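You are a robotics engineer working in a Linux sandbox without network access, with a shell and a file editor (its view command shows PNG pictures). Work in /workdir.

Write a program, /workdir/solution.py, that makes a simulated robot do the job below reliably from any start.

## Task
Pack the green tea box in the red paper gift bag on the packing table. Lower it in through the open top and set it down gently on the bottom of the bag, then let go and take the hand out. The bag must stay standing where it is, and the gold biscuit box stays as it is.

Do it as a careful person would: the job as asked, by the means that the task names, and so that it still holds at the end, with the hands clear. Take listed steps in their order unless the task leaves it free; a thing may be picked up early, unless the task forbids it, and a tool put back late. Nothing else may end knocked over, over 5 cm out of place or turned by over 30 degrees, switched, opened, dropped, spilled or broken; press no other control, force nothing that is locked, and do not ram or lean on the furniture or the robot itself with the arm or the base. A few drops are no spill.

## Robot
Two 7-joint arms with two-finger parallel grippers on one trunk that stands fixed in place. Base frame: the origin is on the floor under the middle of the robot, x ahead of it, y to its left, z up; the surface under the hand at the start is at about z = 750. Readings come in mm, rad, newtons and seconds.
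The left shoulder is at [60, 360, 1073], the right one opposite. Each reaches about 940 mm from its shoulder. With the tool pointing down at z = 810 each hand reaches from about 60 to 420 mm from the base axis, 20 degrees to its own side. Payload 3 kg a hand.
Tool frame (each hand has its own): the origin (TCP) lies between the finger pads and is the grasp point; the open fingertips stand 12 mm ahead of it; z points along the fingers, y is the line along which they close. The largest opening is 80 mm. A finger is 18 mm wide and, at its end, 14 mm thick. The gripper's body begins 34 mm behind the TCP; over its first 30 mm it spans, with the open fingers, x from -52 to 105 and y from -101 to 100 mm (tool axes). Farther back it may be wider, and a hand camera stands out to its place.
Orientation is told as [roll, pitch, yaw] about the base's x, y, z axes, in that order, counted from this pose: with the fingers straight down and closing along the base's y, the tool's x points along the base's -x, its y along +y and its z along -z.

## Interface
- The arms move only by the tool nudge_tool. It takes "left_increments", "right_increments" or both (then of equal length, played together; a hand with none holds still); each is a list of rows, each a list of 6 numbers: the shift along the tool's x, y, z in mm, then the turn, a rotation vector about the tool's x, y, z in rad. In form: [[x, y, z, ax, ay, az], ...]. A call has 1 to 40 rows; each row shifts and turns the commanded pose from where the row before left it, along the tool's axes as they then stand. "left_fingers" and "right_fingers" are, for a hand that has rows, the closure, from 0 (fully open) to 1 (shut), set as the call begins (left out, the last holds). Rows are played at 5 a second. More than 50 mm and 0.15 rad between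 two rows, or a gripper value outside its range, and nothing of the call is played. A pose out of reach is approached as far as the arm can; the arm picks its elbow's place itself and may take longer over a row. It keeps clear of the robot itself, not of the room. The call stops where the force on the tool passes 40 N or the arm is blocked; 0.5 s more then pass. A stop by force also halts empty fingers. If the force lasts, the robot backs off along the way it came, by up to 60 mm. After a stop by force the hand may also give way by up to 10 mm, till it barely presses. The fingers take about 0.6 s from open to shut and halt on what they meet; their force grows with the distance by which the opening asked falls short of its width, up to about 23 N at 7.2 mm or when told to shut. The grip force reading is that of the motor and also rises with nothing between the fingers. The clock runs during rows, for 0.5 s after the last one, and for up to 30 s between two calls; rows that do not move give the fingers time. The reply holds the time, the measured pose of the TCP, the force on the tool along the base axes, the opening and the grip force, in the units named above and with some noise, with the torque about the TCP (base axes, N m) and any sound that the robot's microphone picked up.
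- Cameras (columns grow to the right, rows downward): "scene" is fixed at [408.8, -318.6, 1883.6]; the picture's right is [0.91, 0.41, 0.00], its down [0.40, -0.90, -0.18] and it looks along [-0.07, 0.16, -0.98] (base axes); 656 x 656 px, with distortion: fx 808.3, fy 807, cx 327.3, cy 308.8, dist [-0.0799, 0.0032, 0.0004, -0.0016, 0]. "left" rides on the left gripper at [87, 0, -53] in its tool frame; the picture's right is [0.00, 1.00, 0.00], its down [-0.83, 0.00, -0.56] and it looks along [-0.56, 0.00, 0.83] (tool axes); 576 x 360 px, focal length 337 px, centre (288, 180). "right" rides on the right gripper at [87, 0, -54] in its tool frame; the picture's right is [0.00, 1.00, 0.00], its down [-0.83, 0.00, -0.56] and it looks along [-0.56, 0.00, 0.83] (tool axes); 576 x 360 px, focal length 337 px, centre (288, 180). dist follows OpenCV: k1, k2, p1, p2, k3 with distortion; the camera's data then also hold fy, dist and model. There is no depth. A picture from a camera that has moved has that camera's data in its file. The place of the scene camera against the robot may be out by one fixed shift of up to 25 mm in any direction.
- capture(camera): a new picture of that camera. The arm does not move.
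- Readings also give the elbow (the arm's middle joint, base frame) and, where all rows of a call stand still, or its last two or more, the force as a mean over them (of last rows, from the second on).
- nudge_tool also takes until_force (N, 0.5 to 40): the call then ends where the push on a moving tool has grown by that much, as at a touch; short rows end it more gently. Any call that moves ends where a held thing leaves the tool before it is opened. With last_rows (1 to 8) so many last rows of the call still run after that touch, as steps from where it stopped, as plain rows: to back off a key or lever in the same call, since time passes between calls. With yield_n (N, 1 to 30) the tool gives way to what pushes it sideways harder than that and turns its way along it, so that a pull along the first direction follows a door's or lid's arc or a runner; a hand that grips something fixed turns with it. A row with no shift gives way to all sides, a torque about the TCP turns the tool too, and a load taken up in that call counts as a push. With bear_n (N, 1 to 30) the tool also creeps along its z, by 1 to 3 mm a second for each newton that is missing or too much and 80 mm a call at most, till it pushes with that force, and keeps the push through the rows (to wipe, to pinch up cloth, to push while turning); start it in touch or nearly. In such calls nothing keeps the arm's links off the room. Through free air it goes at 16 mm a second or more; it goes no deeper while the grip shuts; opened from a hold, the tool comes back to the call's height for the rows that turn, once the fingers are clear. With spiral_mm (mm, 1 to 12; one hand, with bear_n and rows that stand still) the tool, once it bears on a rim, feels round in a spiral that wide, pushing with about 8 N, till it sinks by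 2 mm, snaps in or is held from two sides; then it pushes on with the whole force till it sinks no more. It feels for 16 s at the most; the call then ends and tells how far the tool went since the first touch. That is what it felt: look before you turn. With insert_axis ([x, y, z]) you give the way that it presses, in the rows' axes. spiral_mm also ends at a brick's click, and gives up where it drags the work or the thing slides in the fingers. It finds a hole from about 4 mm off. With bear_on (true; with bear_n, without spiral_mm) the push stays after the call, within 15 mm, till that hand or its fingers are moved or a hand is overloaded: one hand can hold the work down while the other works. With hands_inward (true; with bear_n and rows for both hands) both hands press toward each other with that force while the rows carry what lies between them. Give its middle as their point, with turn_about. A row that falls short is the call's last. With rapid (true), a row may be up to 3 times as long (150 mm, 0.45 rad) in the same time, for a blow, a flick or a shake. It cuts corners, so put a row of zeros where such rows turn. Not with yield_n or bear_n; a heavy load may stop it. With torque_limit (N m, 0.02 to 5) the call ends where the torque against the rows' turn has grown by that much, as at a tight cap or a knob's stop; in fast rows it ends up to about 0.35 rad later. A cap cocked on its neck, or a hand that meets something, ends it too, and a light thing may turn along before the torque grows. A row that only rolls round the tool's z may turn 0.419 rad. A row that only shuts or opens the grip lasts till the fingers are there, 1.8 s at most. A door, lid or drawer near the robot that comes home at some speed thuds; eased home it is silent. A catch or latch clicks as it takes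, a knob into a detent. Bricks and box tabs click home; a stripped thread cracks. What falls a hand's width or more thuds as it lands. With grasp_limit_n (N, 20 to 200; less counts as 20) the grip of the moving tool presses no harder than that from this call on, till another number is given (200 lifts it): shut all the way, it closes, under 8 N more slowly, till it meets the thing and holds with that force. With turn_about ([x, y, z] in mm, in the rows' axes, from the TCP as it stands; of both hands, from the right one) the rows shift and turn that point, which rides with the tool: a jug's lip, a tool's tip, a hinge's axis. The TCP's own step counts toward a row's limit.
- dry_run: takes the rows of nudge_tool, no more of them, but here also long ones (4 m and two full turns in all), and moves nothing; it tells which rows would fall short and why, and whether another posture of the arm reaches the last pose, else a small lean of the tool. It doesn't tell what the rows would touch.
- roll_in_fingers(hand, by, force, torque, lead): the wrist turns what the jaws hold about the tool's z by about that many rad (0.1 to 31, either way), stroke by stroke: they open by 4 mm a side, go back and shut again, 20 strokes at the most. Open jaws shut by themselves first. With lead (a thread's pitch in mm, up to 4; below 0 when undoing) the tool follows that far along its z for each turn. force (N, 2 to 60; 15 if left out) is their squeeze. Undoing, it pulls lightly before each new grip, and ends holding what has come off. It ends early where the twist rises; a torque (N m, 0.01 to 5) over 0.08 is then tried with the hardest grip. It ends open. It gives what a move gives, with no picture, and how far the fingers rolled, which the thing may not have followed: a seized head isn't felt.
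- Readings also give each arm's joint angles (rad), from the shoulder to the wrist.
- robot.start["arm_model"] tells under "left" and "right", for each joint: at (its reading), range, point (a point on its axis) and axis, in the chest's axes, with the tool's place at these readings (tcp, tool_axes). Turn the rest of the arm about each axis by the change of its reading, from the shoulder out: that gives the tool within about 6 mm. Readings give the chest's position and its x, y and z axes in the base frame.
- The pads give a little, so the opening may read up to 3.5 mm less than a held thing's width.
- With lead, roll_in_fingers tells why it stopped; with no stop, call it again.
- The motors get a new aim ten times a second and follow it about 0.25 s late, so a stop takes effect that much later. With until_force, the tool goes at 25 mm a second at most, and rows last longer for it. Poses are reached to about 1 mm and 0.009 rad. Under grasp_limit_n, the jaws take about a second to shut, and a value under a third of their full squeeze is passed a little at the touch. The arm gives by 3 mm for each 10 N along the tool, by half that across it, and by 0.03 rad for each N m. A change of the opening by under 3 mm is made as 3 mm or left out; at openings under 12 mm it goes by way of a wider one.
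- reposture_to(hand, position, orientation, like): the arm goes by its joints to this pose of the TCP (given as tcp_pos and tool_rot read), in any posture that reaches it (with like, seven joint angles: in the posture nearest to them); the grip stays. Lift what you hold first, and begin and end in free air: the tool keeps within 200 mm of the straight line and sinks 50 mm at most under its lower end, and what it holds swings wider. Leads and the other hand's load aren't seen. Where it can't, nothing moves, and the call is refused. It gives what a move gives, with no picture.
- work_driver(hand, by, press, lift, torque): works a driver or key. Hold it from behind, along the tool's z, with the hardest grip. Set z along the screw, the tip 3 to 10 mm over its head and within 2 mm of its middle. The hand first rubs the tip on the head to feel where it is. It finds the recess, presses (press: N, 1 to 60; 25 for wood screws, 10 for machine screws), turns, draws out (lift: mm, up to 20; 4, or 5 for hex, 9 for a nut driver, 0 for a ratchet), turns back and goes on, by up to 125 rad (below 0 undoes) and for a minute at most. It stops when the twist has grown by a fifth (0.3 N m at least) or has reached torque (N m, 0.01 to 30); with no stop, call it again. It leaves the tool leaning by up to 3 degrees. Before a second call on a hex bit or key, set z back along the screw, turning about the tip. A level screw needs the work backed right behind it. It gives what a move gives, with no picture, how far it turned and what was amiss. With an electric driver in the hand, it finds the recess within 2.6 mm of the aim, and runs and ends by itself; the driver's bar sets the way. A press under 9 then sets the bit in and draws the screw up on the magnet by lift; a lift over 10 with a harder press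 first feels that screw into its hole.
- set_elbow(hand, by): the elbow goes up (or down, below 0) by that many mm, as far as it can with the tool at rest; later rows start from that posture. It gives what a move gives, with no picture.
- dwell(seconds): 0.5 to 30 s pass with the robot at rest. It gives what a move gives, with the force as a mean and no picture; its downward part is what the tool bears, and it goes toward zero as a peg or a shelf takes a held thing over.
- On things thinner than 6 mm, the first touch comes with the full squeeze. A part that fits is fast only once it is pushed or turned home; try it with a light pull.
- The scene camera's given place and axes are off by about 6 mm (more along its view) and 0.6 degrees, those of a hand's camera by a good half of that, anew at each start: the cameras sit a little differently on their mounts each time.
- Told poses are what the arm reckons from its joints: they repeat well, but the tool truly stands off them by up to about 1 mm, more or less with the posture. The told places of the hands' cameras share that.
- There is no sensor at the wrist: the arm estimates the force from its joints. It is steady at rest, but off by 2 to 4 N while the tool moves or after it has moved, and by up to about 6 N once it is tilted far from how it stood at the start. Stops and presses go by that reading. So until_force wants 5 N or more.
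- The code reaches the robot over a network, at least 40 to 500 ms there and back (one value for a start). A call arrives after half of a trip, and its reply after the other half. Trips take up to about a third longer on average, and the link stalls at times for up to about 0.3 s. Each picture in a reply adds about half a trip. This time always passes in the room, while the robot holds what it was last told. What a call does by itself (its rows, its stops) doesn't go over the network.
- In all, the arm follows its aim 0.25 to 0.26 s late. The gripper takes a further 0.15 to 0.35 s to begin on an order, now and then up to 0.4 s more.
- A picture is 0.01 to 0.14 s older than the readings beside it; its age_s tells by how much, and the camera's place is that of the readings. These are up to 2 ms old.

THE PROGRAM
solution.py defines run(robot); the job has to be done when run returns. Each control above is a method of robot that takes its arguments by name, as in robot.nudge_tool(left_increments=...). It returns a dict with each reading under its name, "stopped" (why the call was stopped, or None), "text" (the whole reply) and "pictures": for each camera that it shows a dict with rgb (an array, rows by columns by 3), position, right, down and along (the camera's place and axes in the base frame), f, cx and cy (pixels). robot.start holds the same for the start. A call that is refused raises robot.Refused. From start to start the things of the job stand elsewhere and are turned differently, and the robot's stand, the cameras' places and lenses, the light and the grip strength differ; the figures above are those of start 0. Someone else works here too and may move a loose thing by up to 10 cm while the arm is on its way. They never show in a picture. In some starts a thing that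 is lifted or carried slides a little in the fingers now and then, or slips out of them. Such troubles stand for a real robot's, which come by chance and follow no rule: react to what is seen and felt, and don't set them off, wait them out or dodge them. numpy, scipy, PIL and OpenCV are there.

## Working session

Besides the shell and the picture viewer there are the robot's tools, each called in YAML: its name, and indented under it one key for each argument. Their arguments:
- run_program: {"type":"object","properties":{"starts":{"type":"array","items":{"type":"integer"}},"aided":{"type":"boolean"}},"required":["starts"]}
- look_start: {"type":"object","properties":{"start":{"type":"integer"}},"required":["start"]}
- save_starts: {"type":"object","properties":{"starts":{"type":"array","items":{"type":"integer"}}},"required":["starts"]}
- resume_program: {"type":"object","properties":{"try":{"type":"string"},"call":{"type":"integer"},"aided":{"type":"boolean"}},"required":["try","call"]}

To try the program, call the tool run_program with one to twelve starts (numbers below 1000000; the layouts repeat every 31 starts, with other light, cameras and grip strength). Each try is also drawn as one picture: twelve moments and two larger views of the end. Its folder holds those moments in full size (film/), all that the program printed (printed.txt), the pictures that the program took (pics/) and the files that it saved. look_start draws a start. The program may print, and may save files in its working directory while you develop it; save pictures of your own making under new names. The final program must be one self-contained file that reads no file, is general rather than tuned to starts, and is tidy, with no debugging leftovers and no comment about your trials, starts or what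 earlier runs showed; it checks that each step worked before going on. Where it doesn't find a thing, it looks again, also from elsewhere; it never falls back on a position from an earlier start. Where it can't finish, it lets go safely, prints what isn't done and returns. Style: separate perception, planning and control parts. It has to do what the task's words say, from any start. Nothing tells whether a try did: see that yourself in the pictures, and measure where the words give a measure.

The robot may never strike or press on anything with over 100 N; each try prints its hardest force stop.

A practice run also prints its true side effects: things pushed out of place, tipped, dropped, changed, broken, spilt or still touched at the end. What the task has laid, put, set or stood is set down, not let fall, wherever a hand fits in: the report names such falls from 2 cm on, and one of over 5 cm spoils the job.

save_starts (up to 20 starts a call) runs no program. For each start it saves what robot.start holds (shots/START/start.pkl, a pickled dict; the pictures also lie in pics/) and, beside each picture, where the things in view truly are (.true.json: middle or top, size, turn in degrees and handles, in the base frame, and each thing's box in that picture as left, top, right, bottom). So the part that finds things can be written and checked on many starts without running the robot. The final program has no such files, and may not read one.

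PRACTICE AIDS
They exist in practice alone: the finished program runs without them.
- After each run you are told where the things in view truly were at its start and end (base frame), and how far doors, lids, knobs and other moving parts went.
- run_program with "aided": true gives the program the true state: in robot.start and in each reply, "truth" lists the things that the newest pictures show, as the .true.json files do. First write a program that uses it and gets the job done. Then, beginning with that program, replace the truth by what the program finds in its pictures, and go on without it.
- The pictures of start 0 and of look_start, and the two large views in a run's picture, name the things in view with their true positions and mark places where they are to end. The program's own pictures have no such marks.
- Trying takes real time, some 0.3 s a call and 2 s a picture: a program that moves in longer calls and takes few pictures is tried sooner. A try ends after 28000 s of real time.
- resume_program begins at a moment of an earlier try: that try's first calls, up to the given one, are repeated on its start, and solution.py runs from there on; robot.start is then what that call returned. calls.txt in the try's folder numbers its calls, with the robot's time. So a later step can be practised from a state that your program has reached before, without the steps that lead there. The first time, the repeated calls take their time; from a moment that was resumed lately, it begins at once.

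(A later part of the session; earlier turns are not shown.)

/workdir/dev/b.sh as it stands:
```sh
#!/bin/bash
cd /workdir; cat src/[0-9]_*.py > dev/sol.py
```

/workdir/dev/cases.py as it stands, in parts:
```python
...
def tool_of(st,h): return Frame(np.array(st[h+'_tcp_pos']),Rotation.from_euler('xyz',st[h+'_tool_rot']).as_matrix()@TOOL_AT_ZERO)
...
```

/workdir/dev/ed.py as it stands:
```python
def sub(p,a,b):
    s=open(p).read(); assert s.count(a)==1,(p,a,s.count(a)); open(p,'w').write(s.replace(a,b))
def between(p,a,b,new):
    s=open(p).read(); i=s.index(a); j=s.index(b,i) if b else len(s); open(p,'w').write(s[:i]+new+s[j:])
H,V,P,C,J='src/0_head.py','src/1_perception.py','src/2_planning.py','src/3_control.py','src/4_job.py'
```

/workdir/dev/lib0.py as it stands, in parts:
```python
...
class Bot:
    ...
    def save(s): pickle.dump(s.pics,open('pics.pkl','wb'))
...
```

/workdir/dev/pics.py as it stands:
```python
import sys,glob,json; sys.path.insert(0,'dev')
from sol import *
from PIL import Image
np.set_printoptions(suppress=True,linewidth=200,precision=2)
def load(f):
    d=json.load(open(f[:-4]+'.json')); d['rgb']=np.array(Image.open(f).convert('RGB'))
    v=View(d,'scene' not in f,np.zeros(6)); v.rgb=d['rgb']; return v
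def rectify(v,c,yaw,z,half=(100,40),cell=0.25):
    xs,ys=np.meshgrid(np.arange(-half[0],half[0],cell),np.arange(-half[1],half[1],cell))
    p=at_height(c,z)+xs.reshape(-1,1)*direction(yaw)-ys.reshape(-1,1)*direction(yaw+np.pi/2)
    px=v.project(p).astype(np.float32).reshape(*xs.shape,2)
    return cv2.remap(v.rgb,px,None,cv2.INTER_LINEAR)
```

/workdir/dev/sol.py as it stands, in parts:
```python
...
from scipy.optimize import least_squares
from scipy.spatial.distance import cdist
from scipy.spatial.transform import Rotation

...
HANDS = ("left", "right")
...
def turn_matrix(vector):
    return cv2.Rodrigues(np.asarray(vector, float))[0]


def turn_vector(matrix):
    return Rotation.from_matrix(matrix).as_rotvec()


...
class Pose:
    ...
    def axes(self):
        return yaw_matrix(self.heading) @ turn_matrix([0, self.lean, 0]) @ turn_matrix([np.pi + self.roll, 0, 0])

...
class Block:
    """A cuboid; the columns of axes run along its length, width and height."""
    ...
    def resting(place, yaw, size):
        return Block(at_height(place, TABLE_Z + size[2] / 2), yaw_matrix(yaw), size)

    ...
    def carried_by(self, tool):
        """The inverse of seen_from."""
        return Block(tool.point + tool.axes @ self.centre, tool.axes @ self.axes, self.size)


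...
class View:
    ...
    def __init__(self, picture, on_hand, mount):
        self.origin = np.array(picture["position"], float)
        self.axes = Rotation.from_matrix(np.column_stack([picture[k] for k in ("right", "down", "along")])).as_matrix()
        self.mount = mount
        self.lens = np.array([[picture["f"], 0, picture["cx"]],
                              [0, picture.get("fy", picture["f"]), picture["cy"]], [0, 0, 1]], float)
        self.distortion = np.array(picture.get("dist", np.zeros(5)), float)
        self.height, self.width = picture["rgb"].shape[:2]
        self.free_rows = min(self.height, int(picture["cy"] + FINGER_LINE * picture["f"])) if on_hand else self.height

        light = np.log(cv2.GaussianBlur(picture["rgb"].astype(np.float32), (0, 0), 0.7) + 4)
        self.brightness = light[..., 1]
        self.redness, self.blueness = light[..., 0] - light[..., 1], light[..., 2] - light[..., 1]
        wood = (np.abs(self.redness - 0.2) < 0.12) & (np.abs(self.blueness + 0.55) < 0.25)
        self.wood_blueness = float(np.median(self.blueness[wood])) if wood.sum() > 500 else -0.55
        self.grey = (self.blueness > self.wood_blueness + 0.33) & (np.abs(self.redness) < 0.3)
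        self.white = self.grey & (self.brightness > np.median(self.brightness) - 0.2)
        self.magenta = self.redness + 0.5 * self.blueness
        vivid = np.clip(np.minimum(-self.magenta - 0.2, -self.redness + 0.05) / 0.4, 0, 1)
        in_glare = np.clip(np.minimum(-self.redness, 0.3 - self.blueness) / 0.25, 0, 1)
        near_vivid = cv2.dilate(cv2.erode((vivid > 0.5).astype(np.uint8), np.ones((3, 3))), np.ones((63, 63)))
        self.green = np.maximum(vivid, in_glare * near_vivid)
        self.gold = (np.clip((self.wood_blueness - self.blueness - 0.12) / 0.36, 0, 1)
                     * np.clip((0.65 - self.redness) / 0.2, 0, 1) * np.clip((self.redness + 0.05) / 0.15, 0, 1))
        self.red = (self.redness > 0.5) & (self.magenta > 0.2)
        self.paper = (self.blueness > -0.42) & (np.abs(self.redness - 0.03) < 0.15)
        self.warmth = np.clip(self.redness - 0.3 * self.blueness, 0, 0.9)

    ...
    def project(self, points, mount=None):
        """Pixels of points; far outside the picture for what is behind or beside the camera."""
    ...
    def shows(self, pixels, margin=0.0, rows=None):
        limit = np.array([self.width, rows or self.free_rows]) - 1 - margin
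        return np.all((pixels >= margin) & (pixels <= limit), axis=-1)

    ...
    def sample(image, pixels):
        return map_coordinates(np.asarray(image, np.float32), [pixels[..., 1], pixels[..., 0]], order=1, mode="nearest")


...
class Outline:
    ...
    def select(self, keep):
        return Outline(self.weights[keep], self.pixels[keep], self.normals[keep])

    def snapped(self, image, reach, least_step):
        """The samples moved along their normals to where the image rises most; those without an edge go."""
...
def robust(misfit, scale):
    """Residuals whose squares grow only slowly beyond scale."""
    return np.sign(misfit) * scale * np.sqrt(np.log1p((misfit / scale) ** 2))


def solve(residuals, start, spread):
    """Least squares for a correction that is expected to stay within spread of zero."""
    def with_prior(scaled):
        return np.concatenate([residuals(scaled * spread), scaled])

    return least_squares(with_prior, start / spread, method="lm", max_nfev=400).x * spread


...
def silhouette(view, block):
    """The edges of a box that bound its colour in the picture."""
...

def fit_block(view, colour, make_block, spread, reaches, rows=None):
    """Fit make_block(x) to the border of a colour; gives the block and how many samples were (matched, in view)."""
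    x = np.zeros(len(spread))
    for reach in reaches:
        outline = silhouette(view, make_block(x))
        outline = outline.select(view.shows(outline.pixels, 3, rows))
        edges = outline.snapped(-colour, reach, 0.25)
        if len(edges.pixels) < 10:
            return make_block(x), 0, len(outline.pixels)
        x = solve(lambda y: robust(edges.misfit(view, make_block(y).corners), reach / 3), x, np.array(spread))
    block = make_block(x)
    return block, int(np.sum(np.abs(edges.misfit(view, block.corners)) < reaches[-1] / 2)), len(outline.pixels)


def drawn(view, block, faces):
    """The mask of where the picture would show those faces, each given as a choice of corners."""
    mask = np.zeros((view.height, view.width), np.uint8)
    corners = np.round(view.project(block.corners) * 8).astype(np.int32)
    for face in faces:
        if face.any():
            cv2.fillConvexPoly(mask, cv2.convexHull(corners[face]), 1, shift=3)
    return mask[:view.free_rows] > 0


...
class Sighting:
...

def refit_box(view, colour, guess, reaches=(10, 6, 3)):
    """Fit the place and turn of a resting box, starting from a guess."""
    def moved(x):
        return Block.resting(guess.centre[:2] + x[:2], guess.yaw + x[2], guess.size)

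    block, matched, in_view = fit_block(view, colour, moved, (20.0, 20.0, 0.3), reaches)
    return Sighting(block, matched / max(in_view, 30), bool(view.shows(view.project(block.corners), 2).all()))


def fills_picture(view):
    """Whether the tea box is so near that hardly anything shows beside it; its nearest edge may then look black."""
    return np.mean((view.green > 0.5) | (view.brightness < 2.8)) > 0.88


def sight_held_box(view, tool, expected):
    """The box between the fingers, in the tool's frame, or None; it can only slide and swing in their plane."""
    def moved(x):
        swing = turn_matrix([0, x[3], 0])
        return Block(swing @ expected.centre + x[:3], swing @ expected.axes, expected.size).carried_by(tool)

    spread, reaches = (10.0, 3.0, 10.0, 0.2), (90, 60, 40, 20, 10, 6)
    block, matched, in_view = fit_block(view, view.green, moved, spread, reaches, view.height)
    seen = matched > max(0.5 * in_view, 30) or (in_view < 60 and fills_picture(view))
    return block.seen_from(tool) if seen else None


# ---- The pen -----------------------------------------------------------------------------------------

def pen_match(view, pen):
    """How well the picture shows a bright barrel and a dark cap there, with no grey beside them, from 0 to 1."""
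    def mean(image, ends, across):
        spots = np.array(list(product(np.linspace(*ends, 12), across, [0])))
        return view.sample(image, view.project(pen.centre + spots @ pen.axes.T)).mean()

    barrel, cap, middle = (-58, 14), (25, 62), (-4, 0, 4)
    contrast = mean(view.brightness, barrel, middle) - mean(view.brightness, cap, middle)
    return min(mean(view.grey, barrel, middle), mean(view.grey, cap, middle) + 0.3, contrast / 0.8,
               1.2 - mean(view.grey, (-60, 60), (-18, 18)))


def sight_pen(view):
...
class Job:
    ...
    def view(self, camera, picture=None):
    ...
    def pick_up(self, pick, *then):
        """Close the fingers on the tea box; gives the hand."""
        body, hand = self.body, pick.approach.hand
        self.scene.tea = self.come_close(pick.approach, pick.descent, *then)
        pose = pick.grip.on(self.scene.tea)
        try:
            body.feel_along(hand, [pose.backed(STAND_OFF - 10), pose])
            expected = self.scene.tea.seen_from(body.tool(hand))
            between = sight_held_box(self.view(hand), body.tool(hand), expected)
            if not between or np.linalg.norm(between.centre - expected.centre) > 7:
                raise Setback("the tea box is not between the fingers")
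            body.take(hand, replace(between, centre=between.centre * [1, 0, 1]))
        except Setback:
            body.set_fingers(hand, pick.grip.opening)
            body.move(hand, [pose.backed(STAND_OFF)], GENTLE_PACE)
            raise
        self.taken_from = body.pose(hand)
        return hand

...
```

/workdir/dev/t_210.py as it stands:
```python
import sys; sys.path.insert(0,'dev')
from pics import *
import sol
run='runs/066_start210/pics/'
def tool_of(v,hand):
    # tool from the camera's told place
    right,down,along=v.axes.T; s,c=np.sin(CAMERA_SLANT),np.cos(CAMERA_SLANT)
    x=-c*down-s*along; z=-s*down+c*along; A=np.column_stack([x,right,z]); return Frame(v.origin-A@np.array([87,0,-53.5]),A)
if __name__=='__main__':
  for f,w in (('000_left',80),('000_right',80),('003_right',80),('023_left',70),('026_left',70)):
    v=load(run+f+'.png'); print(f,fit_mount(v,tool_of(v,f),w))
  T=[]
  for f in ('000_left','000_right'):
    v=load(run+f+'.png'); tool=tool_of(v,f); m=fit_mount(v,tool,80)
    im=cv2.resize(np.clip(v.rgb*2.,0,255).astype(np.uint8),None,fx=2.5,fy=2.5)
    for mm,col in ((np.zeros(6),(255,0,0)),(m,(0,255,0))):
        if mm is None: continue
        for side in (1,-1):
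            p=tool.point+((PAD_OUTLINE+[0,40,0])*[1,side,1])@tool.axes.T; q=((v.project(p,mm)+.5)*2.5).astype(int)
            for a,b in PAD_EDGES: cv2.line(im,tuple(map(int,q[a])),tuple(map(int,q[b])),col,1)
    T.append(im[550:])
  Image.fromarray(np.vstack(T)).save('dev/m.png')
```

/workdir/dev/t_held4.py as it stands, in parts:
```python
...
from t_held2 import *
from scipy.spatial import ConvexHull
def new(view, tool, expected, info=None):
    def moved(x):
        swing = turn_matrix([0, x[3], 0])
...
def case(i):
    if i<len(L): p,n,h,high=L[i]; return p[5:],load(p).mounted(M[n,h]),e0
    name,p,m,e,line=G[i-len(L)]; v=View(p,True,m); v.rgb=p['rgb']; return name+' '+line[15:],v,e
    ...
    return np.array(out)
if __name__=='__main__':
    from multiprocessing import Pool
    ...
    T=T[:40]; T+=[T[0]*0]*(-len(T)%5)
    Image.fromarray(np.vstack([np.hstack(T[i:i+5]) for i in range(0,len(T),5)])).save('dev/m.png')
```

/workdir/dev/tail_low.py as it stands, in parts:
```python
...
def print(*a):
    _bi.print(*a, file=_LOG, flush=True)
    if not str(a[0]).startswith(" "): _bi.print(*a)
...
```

```bash
cd /workdir && python - <<'E'
import sys; sys.path.insert(0,'dev')
from ed import *
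sub(H,"from scipy.spatial.distance import cdist\n","from scipy.spatial import ConvexHull\nfrom scipy.spatial.distance import cdist\n")
sub(V,"""        vivid = np.clip(np.minimum(-self.magenta - 0.2, -self.redness + 0.05) / 0.4, 0, 1)
""","""        self.vivid_green = np.clip(np.minimum(-self.magenta - 0.2, -self.redness + 0.05) / 0.4, 0, 1)
""")
sub(V,"""cv2.erode((vivid > 0.5).astype(np.uint8), np.ones((3, 3))), np.ones((63, 63)))
        self.green = np.maximum(vivid, in_glare * near_vivid)""","""cv2.erode(np.uint8(self.vivid_green > 0.5), np.ones((3, 3))), np.ones((63, 63)))
        self.green = np.maximum(self.vivid_green, in_glare * near_vivid)""")
between(V,"def fit_block(","def drawn(","")
between(V,"def refit_box(","# ---- The pen ---",'''def refit_box(view, colour, guess, reaches=(10, 6, 3)):
    """Fit the place and turn of a resting box to the border of its colour, starting from a guess."""
    def moved(x):
        return Block.resting(guess.centre[:2] + x[:2], guess.yaw + x[2], guess.size)

    x = np.zeros(3)
    for reach in reaches:
        outline = silhouette(view, moved(x))
        outline = outline.select(view.shows(outline.pixels, 3))
        found = outline.snapped(-colour, reach, 0.25)
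        if len(found.pixels) < 10:
            return Sighting(moved(x), 0.0, False)
        x = solve(lambda y: robust(found.misfit(view, moved(y).corners), reach / 3), x, np.array([20.0, 20.0, 0.3]))
    corners = moved(x).corners
    matched = np.sum(np.abs(found.misfit(view, corners)) < reaches[-1] / 2)
    return Sighting(moved(x), matched / max(len(outline.pixels), 30), bool(view.shows(view.project(corners), 2).all()))


def close_border(view):
    """Pixels round the tea box in a close picture, or None; where its colour only fades into glare, none are taken."""
    green = cv2.GaussianBlur(view.vivid_green, (0, 0), 1.5)
    mask = cv2.morphologyEx(np.uint8(green > 0.5), cv2.MORPH_OPEN, np.ones((5, 5)))
    if mask.mean() < 0.05:
        return None
    contours = cv2.findContours(mask, cv2.RETR_EXTERNAL, cv2.CHAIN_APPROX_NONE)[0]
    border = max(contours, key=cv2.contourArea)[::4, 0].astype(float)
    sharp = view.sample(cv2.morphologyEx(green, cv2.MORPH_GRADIENT, np.ones((9, 9))), border) > 0.6
    return border[sharp & view.shows(border, 3, view.height)]


def sight_held_box(view, tool, expected):
    """The box between the fingers, in the tool's frame, or None; it can only slide and swing in their plane."""
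    def moved(x):
        swing = turn_matrix([0, x[3], 0])
        return Block(swing @ expected.centre + x[:3], swing @ expected.axes, expected.size)

    def misfit(x):
        sides = ConvexHull(view.project(moved(x).carried_by(tool).corners)).equations
        return np.max(border @ sides[:, :2].T + sides[:, 2], axis=1)

    border = close_border(view)
    for slide in () if border is None else (0.0, 25.0, -25.0):
        x = np.array([slide, 0.0, 0.0, 0.0])
        for scale in (30.0, 8.0, 2.0):
            x = solve(lambda y: robust(misfit(y), scale), x, np.array([10.0, 3.0, 10.0, 0.2]))
        if np.sum(np.abs(misfit(x)) > 4.0) <= 0.2 * len(border):
            return moved(x)
    return None


''')
E
bash dev/b.sh
cat > dev/t_held5.py <<'E'
import sys; sys.path.insert(0,'dev')
from t_held4 import *
import time
def work5(i):
    name,v,e=case(i); t=tool_of(v,0); rng=np.random.default_rng(0); out=[]
    for k in range(3):
        sw=turn_matrix([0,rng.normal(0,.01),0]); ee=Block(sw@e.centre+rng.normal(0,1.2,3)*[1,0,1],sw@e.axes,e.size); r=sol.sight_held_box(v,t,ee)
        out.append([np.nan]*5 if not r else [*(r.centre-e.centre),np.degrees(turn_vector(r.axes @ e.axes.T)[1]),np.linalg.norm(r.centre-ee.centre)])
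    return np.array(out)
if __name__=='__main__':
    from multiprocessing import Pool
    R=np.array(Pool(2).map(work5,range(len(L)+len(G))))
    print('none',np.isnan(R[...,0]).sum())
    hi=np.array([l[3] for l in L]); print('grasp dist pct',np.nanpercentile(R[:len(L)][~hi][...,4],[50,90,99,100]),'over7',(R[:len(L)][~hi][...,4]>7).mean())
    print('hover swing pct',np.nanpercentile(np.abs(R[:len(L)][hi][...,3]),[50,90,99,100]))
    T=[]
    for i,A in enumerate(R):
        if (np.isnan(A[:,0])|(np.abs(A[:,3])>4)|((np.linalg.norm(A[:,:3],axis=-1)>5)&(i<len(L)))).any():
            name,v,e=case(i); print(len(T),name,A[0].round(1)); r=sol.sight_held_box(v,tool_of(v,0),e)
            im=v.rgb.astype(float); im=np.clip(im*min(90/im.mean(),3),0,255).astype(np.uint8)
            if r: cv2.polylines(im,[cv2.convexHull(v.project(r.carried_by(tool_of(v,0)).corners).astype(np.int32))],True,(255,255,0),1)
            im=cv2.resize(im,(320,200),interpolation=cv2.INTER_AREA); cv2.putText(im,str(len(T)),(3,14),0,.5,(0,255,255),1); T.append(im)
    T=T[:40]; T+=[T[0]*0]*(-len(T)%5)
    Image.fromarray(np.vstack([np.hstack(T[i:i+5]) for i in range(0,len(T),5)])).save('dev/m.png')
E
python dev/t_held5.py
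```

```text
432 151
none 0
grasp dist pct [2.13 3.42 5.02 6.67] over7 0.0
hover swing pct [0.24 0.55 1.01 1.07]
0 042_start110/pics/183_right.png [-5.1  0.   2.3 -0.1  5.4]
1 043_start131/pics/018_right.png [-4.9  1.8  1.7  0.4  5.4]
2 044_start131/pics/018_right.png [-4.6  1.3  2.1  0.   5.2]
3 044_start131/pics/025_right.png [-5.2  0.   2.9 -0.3  5.8]
4 050_start131/pics/018_right.png [-4.2  1.7  2.4  0.1  5. ]
5 050_start131/pics/399_right.png [-5.8  0.6  3.6 -0.   6.7]
6 050_start131/pics/413_right.png [-4.3  0.6  2.8 -0.   5. ]
7 051_start180/pics/047_right.png [-3.2  0.  22.4 -0.1 22.5]
8 058_start131/pics/048_right.png [-4.4  0.4  2.9 -0.   5.1]
9 064_start136/pics/094_right.png [-4.8 -0.9  2.2 -0.4  5.2]
10 064_start136/pics/517_right.png [-2.1 -0.8  5.1 -0.2  5.4]
11 058_start115 13  d[-7.6 -0.7  0.7] swing-10.1 [ 5.2  0.4 25.2 -8.8 25.6]
```

View /workdir/dev/m.png

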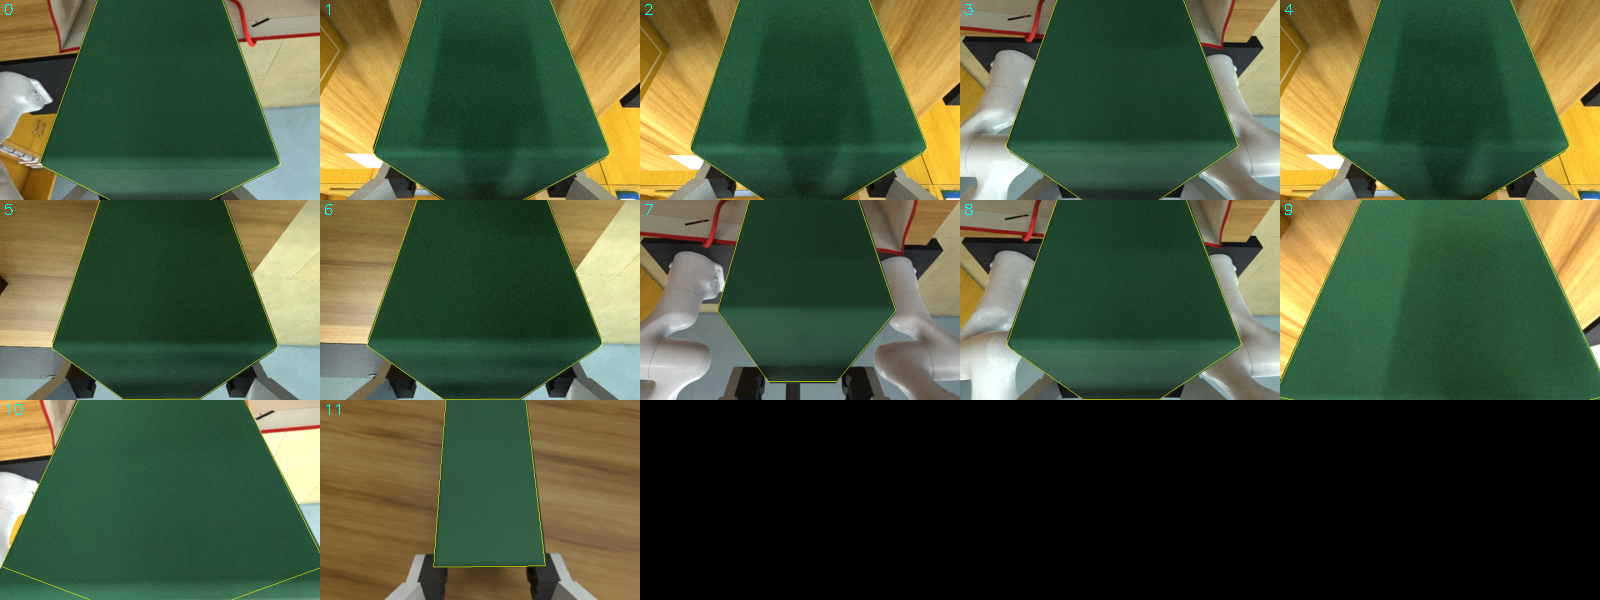

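```bash
cd /workdir && python - <<'E'
import sys; sys.path.insert(0,'dev')
from ed import *
sub(J,"np.linalg.norm(between.centre - expected.centre) > 7:","np.linalg.norm(between.centre - expected.centre) > 8:")
E
ls runs/066_start201; cat runs/066_start201/printed.txt; wc -l runs/066_start201/calls.txt; head -c 1500 runs/066_start201/calls.txt; cat dev/fake.py; cat dev/many.sh; cat dev/tail.py
```

```text
calls.txt
film
film.png
pics
printed.txt
solution.py
Setback: the load slipped out of the fingers.
Setback: the other arm can't get out of the way.
Setback: the load slipped out of the fingers.
Setback: the tea box has moved.
Setback: the tea box has moved.
Setback: a move of the right hand ended early (the arm fell short).
Setback: a move of the right hand ended early (the arm fell short).
Setback: the load slipped out of the fingers.
Setback: the load slipped out of the fingers.
The tea box is packed in the bag.
410 runs/066_start201/calls.txt
1 4.8 s nudge_tool
2 5.1 s capture
3 9.6 s nudge_tool
4 13.1 s nudge_tool
5 13.3 s capture
6 16.0 s nudge_tool
7 16.3 s capture
8 16.8 s capture
9 19.5 s nudge_tool
10 28.2 s nudge_tool
11 29.7 s nudge_tool
12 30.0 s capture
13 32.5 s nudge_tool
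14 36.7 s nudge_tool
15 37.0 s capture
16 41.6 s nudge_tool
17 41.9 s capture
18 44.2 s nudge_tool
19 46.1 s nudge_tool
20 48.7 s nudge_tool
21 50.8 s nudge_tool
22 54.3 s nudge_tool
23 54.6 s capture
24 58.9 s nudge_tool
25 59.1 s capture
26 61.7 s nudge_tool
27 61.9 s capture
28 64.5 s nudge_tool
29 64.8 s capture
30 68.0 s nudge_tool
31 69.9 s reposture_to
32 78.0 s nudge_tool
33 78.2 s capture
34 81.9 s nudge_tool
35 84.0 s nudge_tool
36 92.7 s nudge_tool
37 95.3 s nudge_tool
38 96.8 s nudge_tool
39 98.8 s nudge_tool
40 102.3 s nudge_tool
41 102.5 s capture
42 106.8 s nudge_tool
43 107.1 s capture
44 111.0 s nudge_tool
45 111.2 s capture
46 116.5 s nudge_tool
47 116.8 s capture
48 121.2 s nudge_tool
49 130.0 s nudge_tool
50 133.5 s nudge_tool
51 135.4 s nudge_tool
52 139.0 s nudge_tool
53 139.2 s capture
54 143.8 s nudge_tool
55 149.7 s nudge_tool
56 149.9 s capture
57 152.5 s nudge_tool
58 152.8 s capture
59 156.7 s nudge_tool
60 156.9 s capture
61 161.4 s nudge_tool
62 165.9 s nudge_tool
63 166.2 s capture
64 170.8 s nudge_tool
65 179.5 s nudge_tool
66 183.0 s nudge_tool
67 185.0 s nudge_tool
68 187.3 s nudge_tool
69 187.6 s capture
70 192.1 s nudge_tool
71 196.8 s nudge_tool
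72 197.0 s capture
73 199.5 s nudge_tool
74 199.8 s c"""Kinematic stand-in for the robot: perception replaced by truth."""
import sys,pickle,json,time,os; sys.path.insert(0,'dev')
import sol
from sol import *
from t_start import truth
np.set_printoptions(suppress=True,linewidth=200,precision=0)
def layout(i):
    f=f'dev/lay_{i}.pkl'
    if not os.path.exists(f):
        d=pickle.load(open(f'shots/{i}/start.pkl','rb')); tea,bc,by=truth(i); S=[]
        for c in ('scene','left','right'):
            v=View(d['pictures'][c],c!='scene',np.zeros(6)); S.append(sight_box(v,v.gold,(UPRIGHT,)))
        gold=best_box(S,0.4)
        known={2:(650,-203),3:(738,230),4:(730,-70),5:(559,230),6:(784,-70),7:(528,330),8:(547,-20),9:(650,-55),10:(650,400),11:(584,-120),12:(539,-70)}
        if i in known: gold=Block.resting(known[i],np.pi/2,UPRIGHT)
        if direction(by+np.pi/2)@bc<0: by+=np.pi
        d=dict(d,pictures={})
        pickle.dump((d,bc,by,tea['centre'],np.radians(tea['yaw']),gold.centre,gold.yaw),open(f,'wb'))
    d,bc,by,tc,ty,gc,gy=pickle.load(open(f,'rb'))
    return d,Scene(Bag(at_height(bc,RIM_Z),by),Block.resting(tc,ty,UPRIGHT),Block.resting(gc,gy,UPRIGHT))
for _i in range(40): layout(_i)
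class World: pass
W=World()
class FakeView:
    def __init__(s,*a): s.green='g'; s.gold='o'; s.origin=[0,0,2000]
    def mounted(s,m): return s
class FakeClutter(Clutter):
    def __init__(s,views,tea):
        g=level_grid(s.CELL,TABLE_Z); p=g.reshape(-1,3); q=(p-W.origin)@W.axes; s.corner,s.rooms=g[0,0,:2],[]
        for lv in s.LEVELS[:-1]-TABLE_Z:
            bare=(q[:,0]>-300)&(q[:,0]<520)&(q[:,1]<790)&(q[:,1]>-490)&(np.linalg.norm(p-tea.centre,axis=1)<480)
            for b in W.others:
                if b.size[2]+15>lv: bare&=b.distance(p+UP)>6
            bare&=(W.bag.block.distance(p+UP)>5)&(W.gold.distance(p+UP)>15)
            bare|=tea.distance(p)<20
            s.rooms.append(s.CELL*cv2.distanceTransform(bare.reshape(g.shape[:2]).astype(np.uint8),cv2.DIST_L2,5))
sol.View=FakeView; sol.Clutter=FakeClutter; sol.fit_mount=lambda *a:np.zeros(6)
sol.guess_bag=lambda v:(1.0,W.bag); sol.fit_rim=lambda *a:RimFit(W.bag,1,1000,200)
sol.sight_box=lambda v,c,s:Sighting(W.tea if c=='g' else W.gold,1.0,True)
sol.sight_gold=lambda v:Sighting(W.gold,1.0,True)
sol.refit_box=lambda *a:Sighting(W.tea,1.0,True); sol.sight_held_box=lambda v,t,e:e
sol.Job.find_pen=lambda *a:None
sol.sight_pen=lambda v:None
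class Robot:
    class Refused(Exception): pass
    def __init__(s,d):
        s.start=dict(d,pictures={'scene':{1:1}}); s.r=dict(d); s.b=Body(s); s.held=None; s.rows=0; s.heldrows=0
    def capture(s,camera): return {'pictures':{camera:{1:1}}}
    def reposture_to(s,hand,like,position,orientation):
        OUT.append(f"rep{np.abs(np.array(like)-s.r[hand+'_joint angles']).max():.1f}"); s.r=dict(s.r,stopped=None); s.r[hand+'_joint angles']=like; return s.r
    def nudge_tool(s,**k):
        h='left' if 'left_increments' in k else 'right'; s.b.readings=s.r; T=s.b.tool(h); q=s.b.joints(h); ch=copy(s.b.chains[h]); ch.low=ch.low-0.1; ch.high=ch.high+0.1
        r=dict(s.r,stopped=None)
        if h+'_fingers' in k:
            w=80*(1-k[h+'_fingers'])
            if w<1: w=44; s.held=(h,W.tea.seen_from(T))
            elif s.held and s.held[0]==h: W.tea=as_resting(s.held[1].carried_by(T)); s.held=None
            r[h+'_gripper_width']=w
        for row in k[h+'_increments']:
            N=Frame(T.point+T.axes@row[:3],T.axes@turn_matrix(row[3:])); q2=ch.track(q,N)
            if q2 is None or np.any((q2<ch.low)|(q2>ch.high)): print('   short'); break
            T,q=N,q2; s.rows+=1
            if s.held and s.held[0]==h:
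                z=s.held[1].carried_by(T).corners[:,2].min()
                if z<TABLE_Z+1 and k.get('until_force'): r['stopped']='touch'; break
        if k.get('until_force')==TOUCH_FORCE and not s.held: r['stopped']='touch'
        r[h+'_tcp_pos']=T.point; r[h+'_tool_rot']=Rotation.from_matrix(T.axes@TOOL_AT_ZERO).as_euler('xyz'); r[h+'_joint angles']=q
        s.r=r; return r
def show(b): return f"{b.centre[:2]} y{np.degrees(wrap(b.yaw,np.pi)):.0f} h{b.size[2]:.0f}"
class J(Job):
    def choose_step(s):
        t=time.time(); st=super().choose_step(); t=time.time()-t
        if isinstance(st,(Tip,Drag)): OUT.append(f"{type(st).__name__} {st.stroke.hand[0]} g{gap_to(st.stroke.spheres,s.scene.bystanders):.0f} {t:.0f}s"+(f" ln{np.degrees(st.stroke.end.pose.lean):.0f} {show(st.after)}" if isinstance(st,Drag) else ''))
        else:
            g=st.pick.grip; o=f"{type(st).__name__} {st.pick.approach.hand[0]} ln{np.degrees(g.lean):.0f} o{g.offset:.0f} w{g.opening:.0f} g{gap_to(st.pick.descent.spheres,s.scene.bystanders):.0f} {t:.0f}s"
            OUT.append(o)
        return st
    def tip(s,st): super().tip(st); W.tea=st.after
    def drag(s,st):
        super().drag(st); rng=np.random.default_rng(len(OUT)); W.tea=Block.resting(st.after.centre+rng.normal(0,6,3),st.after.yaw+rng.normal(0,0.02),st.after.size)
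        if gap_to(edge_spheres(W.tea),[W.bag.block,W.gold,*W.others])<0: W.tea=st.after
    def travel(s,m,*then,pace=None):
        if m.start.load and pace: OUT.append(f"(up{max(x.load.carried_by(x.pose).corners[:,2].min() for x in m.stances)-750:.0f} d{flat_distance(m.start.pose.point,m.end.pose.point):.0f})")
        super().travel(m,*then,pace=pace)
OUT=[]; sol.MOST_SETBACKS_IN_A_ROW=int(os.environ.get("SB",2))
def run_case(i,seed=None,size=None):
    d,sc=layout(i%31); d=dict(layout(i)[0]); W.bag,W.tea,W.gold=sc.bag,sc.tea,sc.gold
    W.axes=yaw_matrix(np.round((sc.bag.yaw+np.pi/2)/(np.pi/4))*np.pi/4); W.origin=at_height(sc.bag.centre,TABLE_Z)-(50 if i%31 in (8,24) else 0)*W.axes[:,0]
    W.others=[Block.resting(W.origin+W.axes@[x,y,0],azimuth(W.axes[:,0])+a,sz) for x,y,a,sz in ((5,615,0,(45,45,78)),(-30,485,1.5,(140,16,16)),(30,730,0,(140,110,20)),(170,715,0,(80,130,2)))]
    if seed is not None:
        rng=np.random.default_rng(seed*100+i)
        while True:
            base=sc.tea.centre+(size!=UPRIGHT)*max(rng.uniform(-0.7,0.9),0)*(sc.bag.point(0,-60,0)-sc.tea.centre)
            r=rng.uniform(20,100 if size==UPRIGHT else 160); t=Block.resting(base+r*direction(rng.uniform(0,7)),rng.uniform(0,7),size)
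            if gap_to(edge_spheres(t),[W.bag.block,W.gold,*W.others])>0 and -300<((t.corners-W.origin)@W.axes)[:,0].min(): W.tea=t; break
    OUT.clear(); first=show(W.tea); sol.print=lambda *a:OUT.append(str(a[0])); t=time.time()
    J(Robot(d)).run()
    print(f"{i:2d} {first}:",' | '.join(OUT).replace('The tea box is packed in the bag.','OK'),f'{time.time()-t:.0f}s',flush=True)
if __name__=='__main__':
    a=sys.argv[1:]; ids=[int(x) for x in a[0].split(',')] if ',' in a[0] else range(*map(int,a[0].split('-')))
    for i in ids:
        run_case(i,*((int(a[1]),{'u':UPRIGHT,'s':ON_SIDE,'f':FLAT}[a[2]]) if len(a)>1 else ()))
#!/bin/bash
# many.sh "seed size" ... : all layouts for each, two at a time; results in /tmp/many_*.txt
cd /workdir; export OMP_NUM_THREADS=1 OPENBLAS_NUM_THREADS=1
[ "$1" = n ] && { shift; python3 dev/fake.py 0-31 | cut -c1-200; }
printf '%s\n' "$@" | xargs -P 2 -I{} bash -c 'timeout 1500 python3 dev/fake.py 0-31 {} > "/tmp/many_$(echo {} | tr -d " ").txt" 2>&1'
for a in "$@"; do f="/tmp/many_$(echo $a | tr -d ' ').txt"; echo "== $a: $(grep -c 'OK [0-9]*s' $f) OK"; grep 'Setback\|Not done\|Error\| [0-9][0-9][0-9]s$' $f | cut -c1-420; done


# ---------------- development tail ----------------
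import pickle as _pickle, time as _time
np.set_printoptions(suppress=True, linewidth=200, precision=1)
_PICS = []
import builtins as _bi
_LOG = open("log.txt", "w")
def print(*a):
    _bi.print(*a, file=_LOG, flush=True)
    if not str(a[0]).startswith(" "): _bi.print(*a)
def _truth(reply):
    t = reply.get("truth")
    if not t: return ""
    out = []
    for x in (t["things"] if isinstance(t, dict) else t):
        if x["name"] == "tea box": out.append(f"tea {x.get('centre')} y{x.get('yaw')} t{x.get('tilt')}")
        if x["name"] == "red gift bag": out.append(f"bag {np.mean(x['corners'], axis=0) if 'corners' in x else x.get('centre')} top {x.get('top_z')}")
    return " TRUE " + "; ".join(out)
_nudge = Body.nudge
def nudge(self, hand, rows, **o):
    try: return _nudge(self, hand, rows, **o)
    finally:
        r = self.readings; p = self.pose(hand)
        print(f"  t{r['time']:.0f} {hand[0]} {len(rows)}r {p.point} hd{np.degrees(wrap(p.heading)):.0f} ln{np.degrees(p.lean):.0f} w{r[hand+'_gripper_width']} F{r[hand+'_wrist_force']} q{np.round(r[hand+'_joint angles'],2).tolist()}", (r['stopped'] or '')[:110], ('TEXT ' + ' | '.join(l for l in r['text'].split('\n') if not l.startswith(('left_', 'right_', 'chest', 'time')))[:400]) if any(k in r['text'] for k in ('short', 'reach', 'sound', 'heard', 'thud', 'block')) else '')
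Body.nudge = nudge
def picture(self, camera):
    r = self.robot.capture(camera=camera); p = dict(r["pictures"][camera])
    print(f"  pic{len(_PICS)} {camera}{_truth(r)}")
    _PICS.append(dict(p, cam=camera, state={k: v for k, v in self.readings.items() if k not in ('pictures', 'text', 'truth')}, truth=r.get("truth")))
    return p
Body.picture = picture
def _log(name, show):
    f = globals()[name]
    def g(*a, **k):
        r = f(*a, **k); print(f"    {name}:", show(r, *a)); return r
    globals()[name] = g
_b = lambda b: f"{b.centre} y{np.degrees(wrap(b.yaw, np.pi)):.1f}"
_log("fit_rim", lambda r, *a: f"{_b(r.bag)} m{r.match:.2f} len{r.length:.0f} ends{r.ends:.0f}")
_log("sight_box", lambda r, v, c, s: r and f"{'tea' if len(s) > 1 else 'gold'} {_b(r.block)} m{r.match:.2f} {r.whole}")
_log("sight_held_box", lambda r, v, t, e: r and f"d{r.centre - e.centre} swing{np.degrees(turn_vector(r.axes @ e.axes.T)[1]):.1f}")
_log("fit_mount", lambda r, *a: r if r is None else r[:3])
_log("plan_giving_way", lambda r, *a: r and r.end.pose.point)
_refit = refit_box
def refit_box(v, c, g, *a):
    r = _refit(v, c, g, *a)
    if a: print(f"    refit: {_b(r.block)} m{r.match:.2f}")
    return r
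_hover = Job.hover_over_bag
def hover(self, hand):
    p = plan_packing(self.body.stance(hand), self.scene)
    if p: print(f"    entry side {p.entry.side} tw{np.degrees(p.entry.twist):.0f} ease{np.degrees(p.entry.ease):.0f} rim{p.rim_gap:.1f} q{np.round(p.descent.end.joints, 2).tolist()}")
    return _hover(self, hand)
Job.hover_over_bag = hover
_choose = Job.choose_step
def choose(self):
    st = _choose(self)
    if isinstance(st, (Tip, Drag)): print(f"{type(st).__name__} {st.stroke.hand[0]} gap{gap_to(st.stroke.spheres, self.scene.bystanders):.0f} ln{np.degrees(st.stroke.end.pose.lean):.0f} {_b(self.scene.tea)} to {_b(st.after)}")
    else:
        g = st.pick.grip
        print(f"{type(st).__name__} h{self.scene.tea.size[2]:.0f} {st.pick.approach.hand[0]} ln{np.degrees(g.lean):.0f} o{g.offset:.0f} w{g.opening:.0f} gap{gap_to(st.pick.descent.spheres, self.scene.bystanders):.0f}" + (f" to {st.carry.end.pose.point[:2]}" if isinstance(st, Move) else ""))
    return st
Job.choose_step = choose
_assume = Body.assume
def assume(self, st):
    h = st.chain.hand; q = self.joints(h); _assume(self, st)
    if np.abs(st.joints - q).max() > 0.1: print(f"  reposture {h} {np.round(q, 2).tolist()} -> {np.round(self.joints(h), 2).tolist()} asked {np.round(st.joints, 2).tolist()} t{self.readings['time']}")
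Body.assume = assume
def run(robot):
    try: Job(robot).run()
    finally: _pickle.dump(_PICS, open("pics.pkl", "wb"))
_log("sight_pen", lambda r, *a: r and f"{r.centre} y{np.degrees(wrap(r.yaw)):.0f}")
_log("plan_pen_return", lambda r, *a: r and f"{r.carry.hand} ln{np.degrees(r.pick.grip.lean):.0f} o{r.pick.grip.offset:.0f} hd{np.degrees(wrap(r.pick.grip.heading)):.0f} to {r.carry.end.pose.point} up{max(lowest(s.spheres) for s in r.carry.stances) - TABLE_Z:.0f} cpu{_time.process_time():.0f}")
_lay = Job.lay_pen_back
def lay(self, pen, before):
    print(f"Pen {pen.centre} y{np.degrees(wrap(pen.yaw)):.0f} was {before.centre} y{np.degrees(wrap(before.yaw)):.0f}"); return _lay(self, pen, before)
Job.lay_pen_back = lay
```

```bash
cd /workdir && ls runs/066_start201/pics/*.png | wc -l; cat dev/sheet.py; python dev/sheet.py runs/066_start201 0 230 10
```

```text
119
import sys,glob,json,numpy as np,cv2
from PIL import Image
fs=[f for f in sorted(glob.glob(sys.argv[1]+'/pics/*.png')) if 'scene' not in f and '/000_' not in f]
a,b=int(sys.argv[2]),int(sys.argv[3]); cols=int(sys.argv[4]) if len(sys.argv)>4 else 4
w=1600//cols; h=w*360//576; T=[]
for f in fs[a:b]:
    im=cv2.resize(np.array(Image.open(f).convert('RGB')),(w,h),interpolation=cv2.INTER_AREA); cv2.putText(im,f.split('/')[-1][:5],(3,14),0,0.5,(255,255,0),1); T.append(im)
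while len(T)%cols: T.append(np.zeros_like(T[0]))
Image.fromarray(np.vstack([np.hstack(T[i:i+cols]) for i in range(0,len(T),cols)])).save(sys.argv[5] if len(sys.argv)>5 else 'dev/m.png'); print(len(fs))
113
```

View /workdir/dev/m.png

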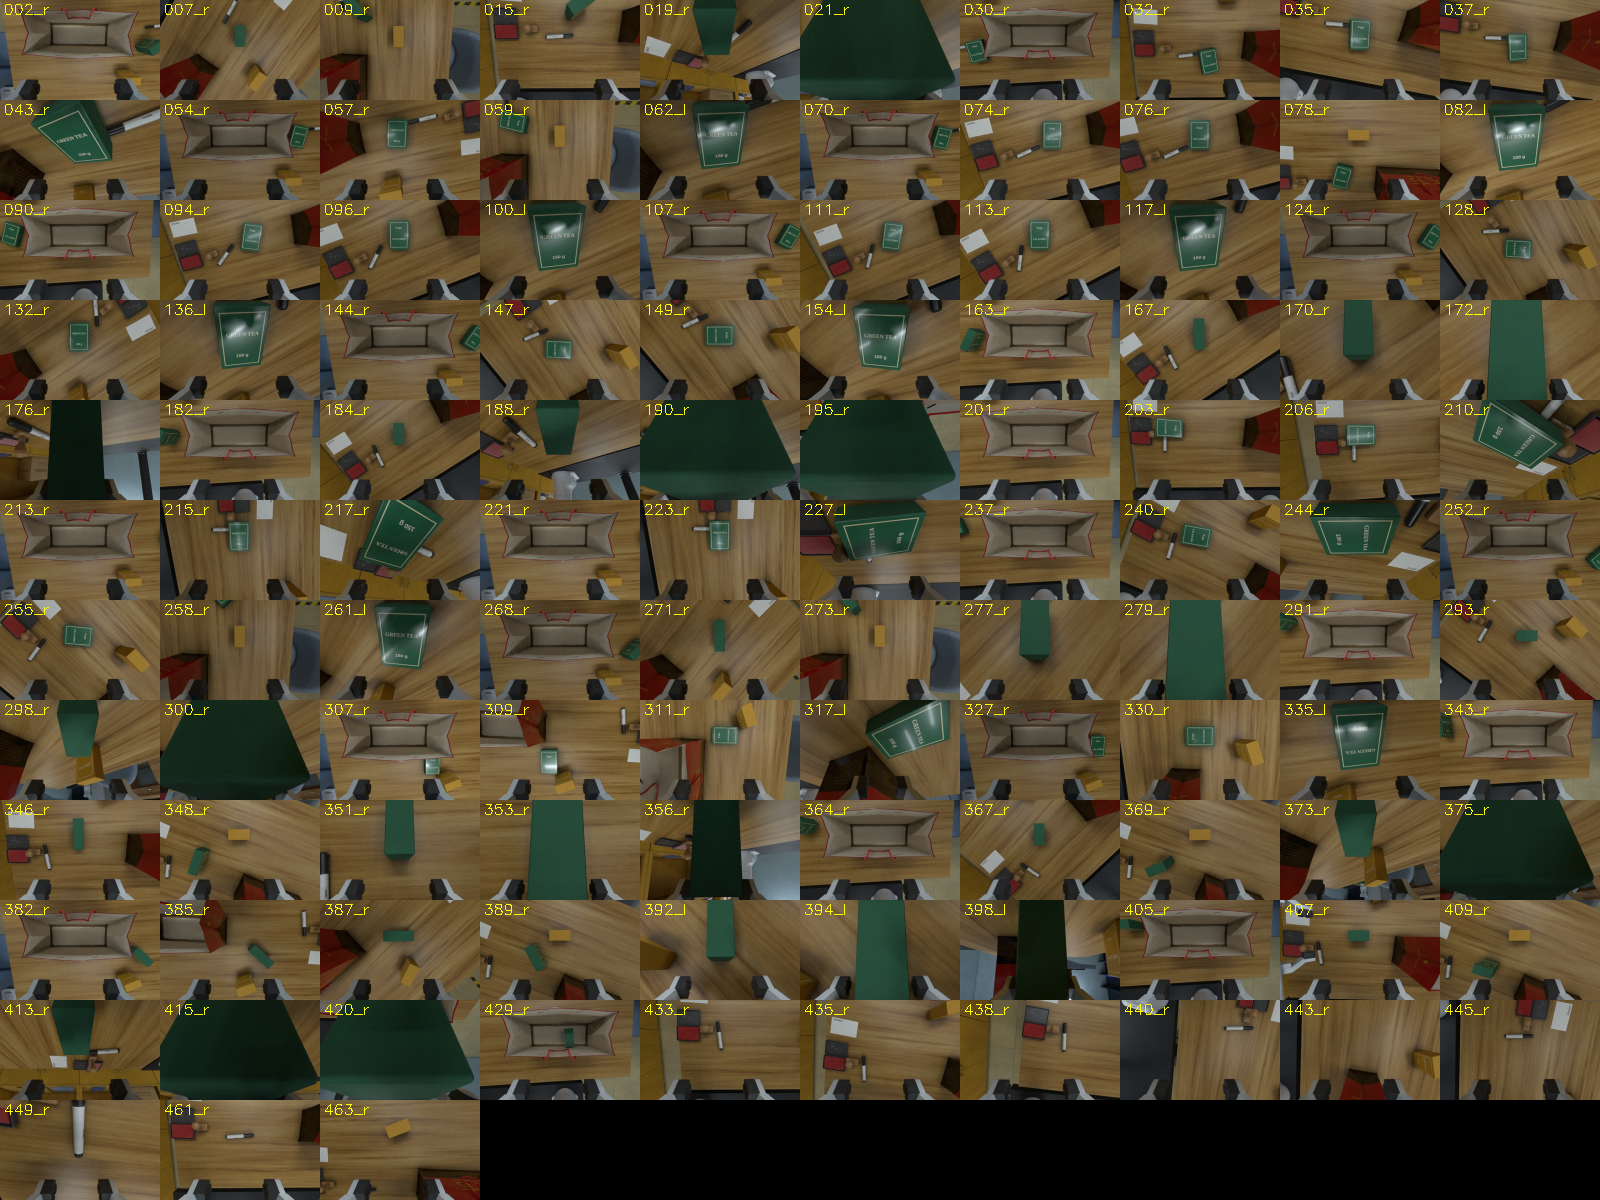

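```bash
cd /workdir && for f in runs/05[4-9]*/log.txt runs/06*/log.txt; do s=$(grep -E '^(Tip|Drag|Move|Pack|Setback)' $f | awk '{printf "%s%s ", substr($1,1,1), ($1=="Tip"||$1=="Drag")?$2:""}'); echo "$s" | grep -q T && echo "${f:5:14} $s"; done; python - <<'E'
import sys,glob,json; sys.path.insert(0,'dev')
from t_210 import *
import pickle
M=pickle.load(open('/tmp/m_new.pkl','rb'))
for n in (201,207,210): print(n,[M[n,h][:3].round(1) for h in HANDS])
O=pickle.load(open('/tmp/m_old.pkl','rb')) if glob.glob('/tmp/m_old.pkl') else None
if O: print([O.get((201,h)) for h in HANDS])
E
```

```text
057_start5/log P S P S Dl Dl Dl Dl Dl Dl Tl M S M P 
058_start126/l M P S Tl M S M P S Dr Dr Tl M P S Dl Tl S S S S S S 
058_start178/l P S P S P S Dl Tl M P 
058_start188/l M P S M S P S M P S Tr M S M S M P 
064_start135/l M P S Dl Tr M S M S M S M P S P S M P S Dl Dl Tl M P 
064_start136/l M S M S M S M P S P S P S P S P S Dr Dr Tr S Dr Dr Tr M S M P S P S Dr Dl Tl M P S Dr Tr M P S P S P S S M P S P S P 
064_start177/l P S Dl Tl M P S P S Dr Dr Tl M P 
064_start180/l P S Dl Dl Tl M M S M S S S S S S 
201 [array([-1.5,  1.8, -4.4]), array([3.3, 0.8, 3.2])]
207 [array([-0.4,  3.1,  5.9]), array([ 2.4, -0.8,  1.1])]
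210 [array([-0.2, -0.8, 13.9]), array([0.8, 4.8, 2.2])]
[array([-1.51,  1.79, -4.43, -0.  ,  0.  ,  0.  ]), array([3.29, 0.8 , 3.2 , 0.  , 0.  , 0.01])]
```

```bash
cd /workdir && python dev/sheet.py runs/066_start201 10 34 4; ls runs/066_start201/film; sed -n 30,80p runs/066_start201/calls.txt | tr '\n' ';'
```

```text
113
00_0s.png
01_42s.png
02_84s.png
03_139s.png
04_209s.png
05_303s.png
06_436s.png
07_621s.png
08_857s.png
09_1007s.png
10_1137s.png
11_1224s.png
30 68.0 s nudge_tool;31 69.9 s reposture_to;32 78.0 s nudge_tool;33 78.2 s capture;34 81.9 s nudge_tool;35 84.0 s nudge_tool;36 92.7 s nudge_tool;37 95.3 s nudge_tool;38 96.8 s nudge_tool;39 98.8 s nudge_tool;40 102.3 s nudge_tool;41 102.5 s capture;42 106.8 s nudge_tool;43 107.1 s capture;44 111.0 s nudge_tool;45 111.2 s capture;46 116.5 s nudge_tool;47 116.8 s capture;48 121.2 s nudge_tool;49 130.0 s nudge_tool;50 133.5 s nudge_tool;51 135.4 s nudge_tool;52 139.0 s nudge_tool;53 139.2 s capture;54 143.8 s nudge_tool;55 149.7 s nudge_tool;56 149.9 s capture;57 152.5 s nudge_tool;58 152.8 s capture;59 156.7 s nudge_tool;60 156.9 s capture;61 161.4 s nudge_tool;62 165.9 s nudge_tool;63 166.2 s capture;64 170.8 s nudge_tool;65 179.5 s nudge_tool;66 183.0 s nudge_tool;67 185.0 s nudge_tool;68 187.3 s nudge_tool;69 187.6 s capture;70 192.1 s nudge_tool;71 196.8 s nudge_tool;72 197.0 s capture;73 199.5 s nudge_tool;74 199.8 s capture;75 204.7 s nudge_tool;76 209.2 s nudge_tool;77 209.4 s capture;78 213.7 s nudge_tool;79 222.3 s nudge_tool;80 225.9 s nudge_tool;
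```

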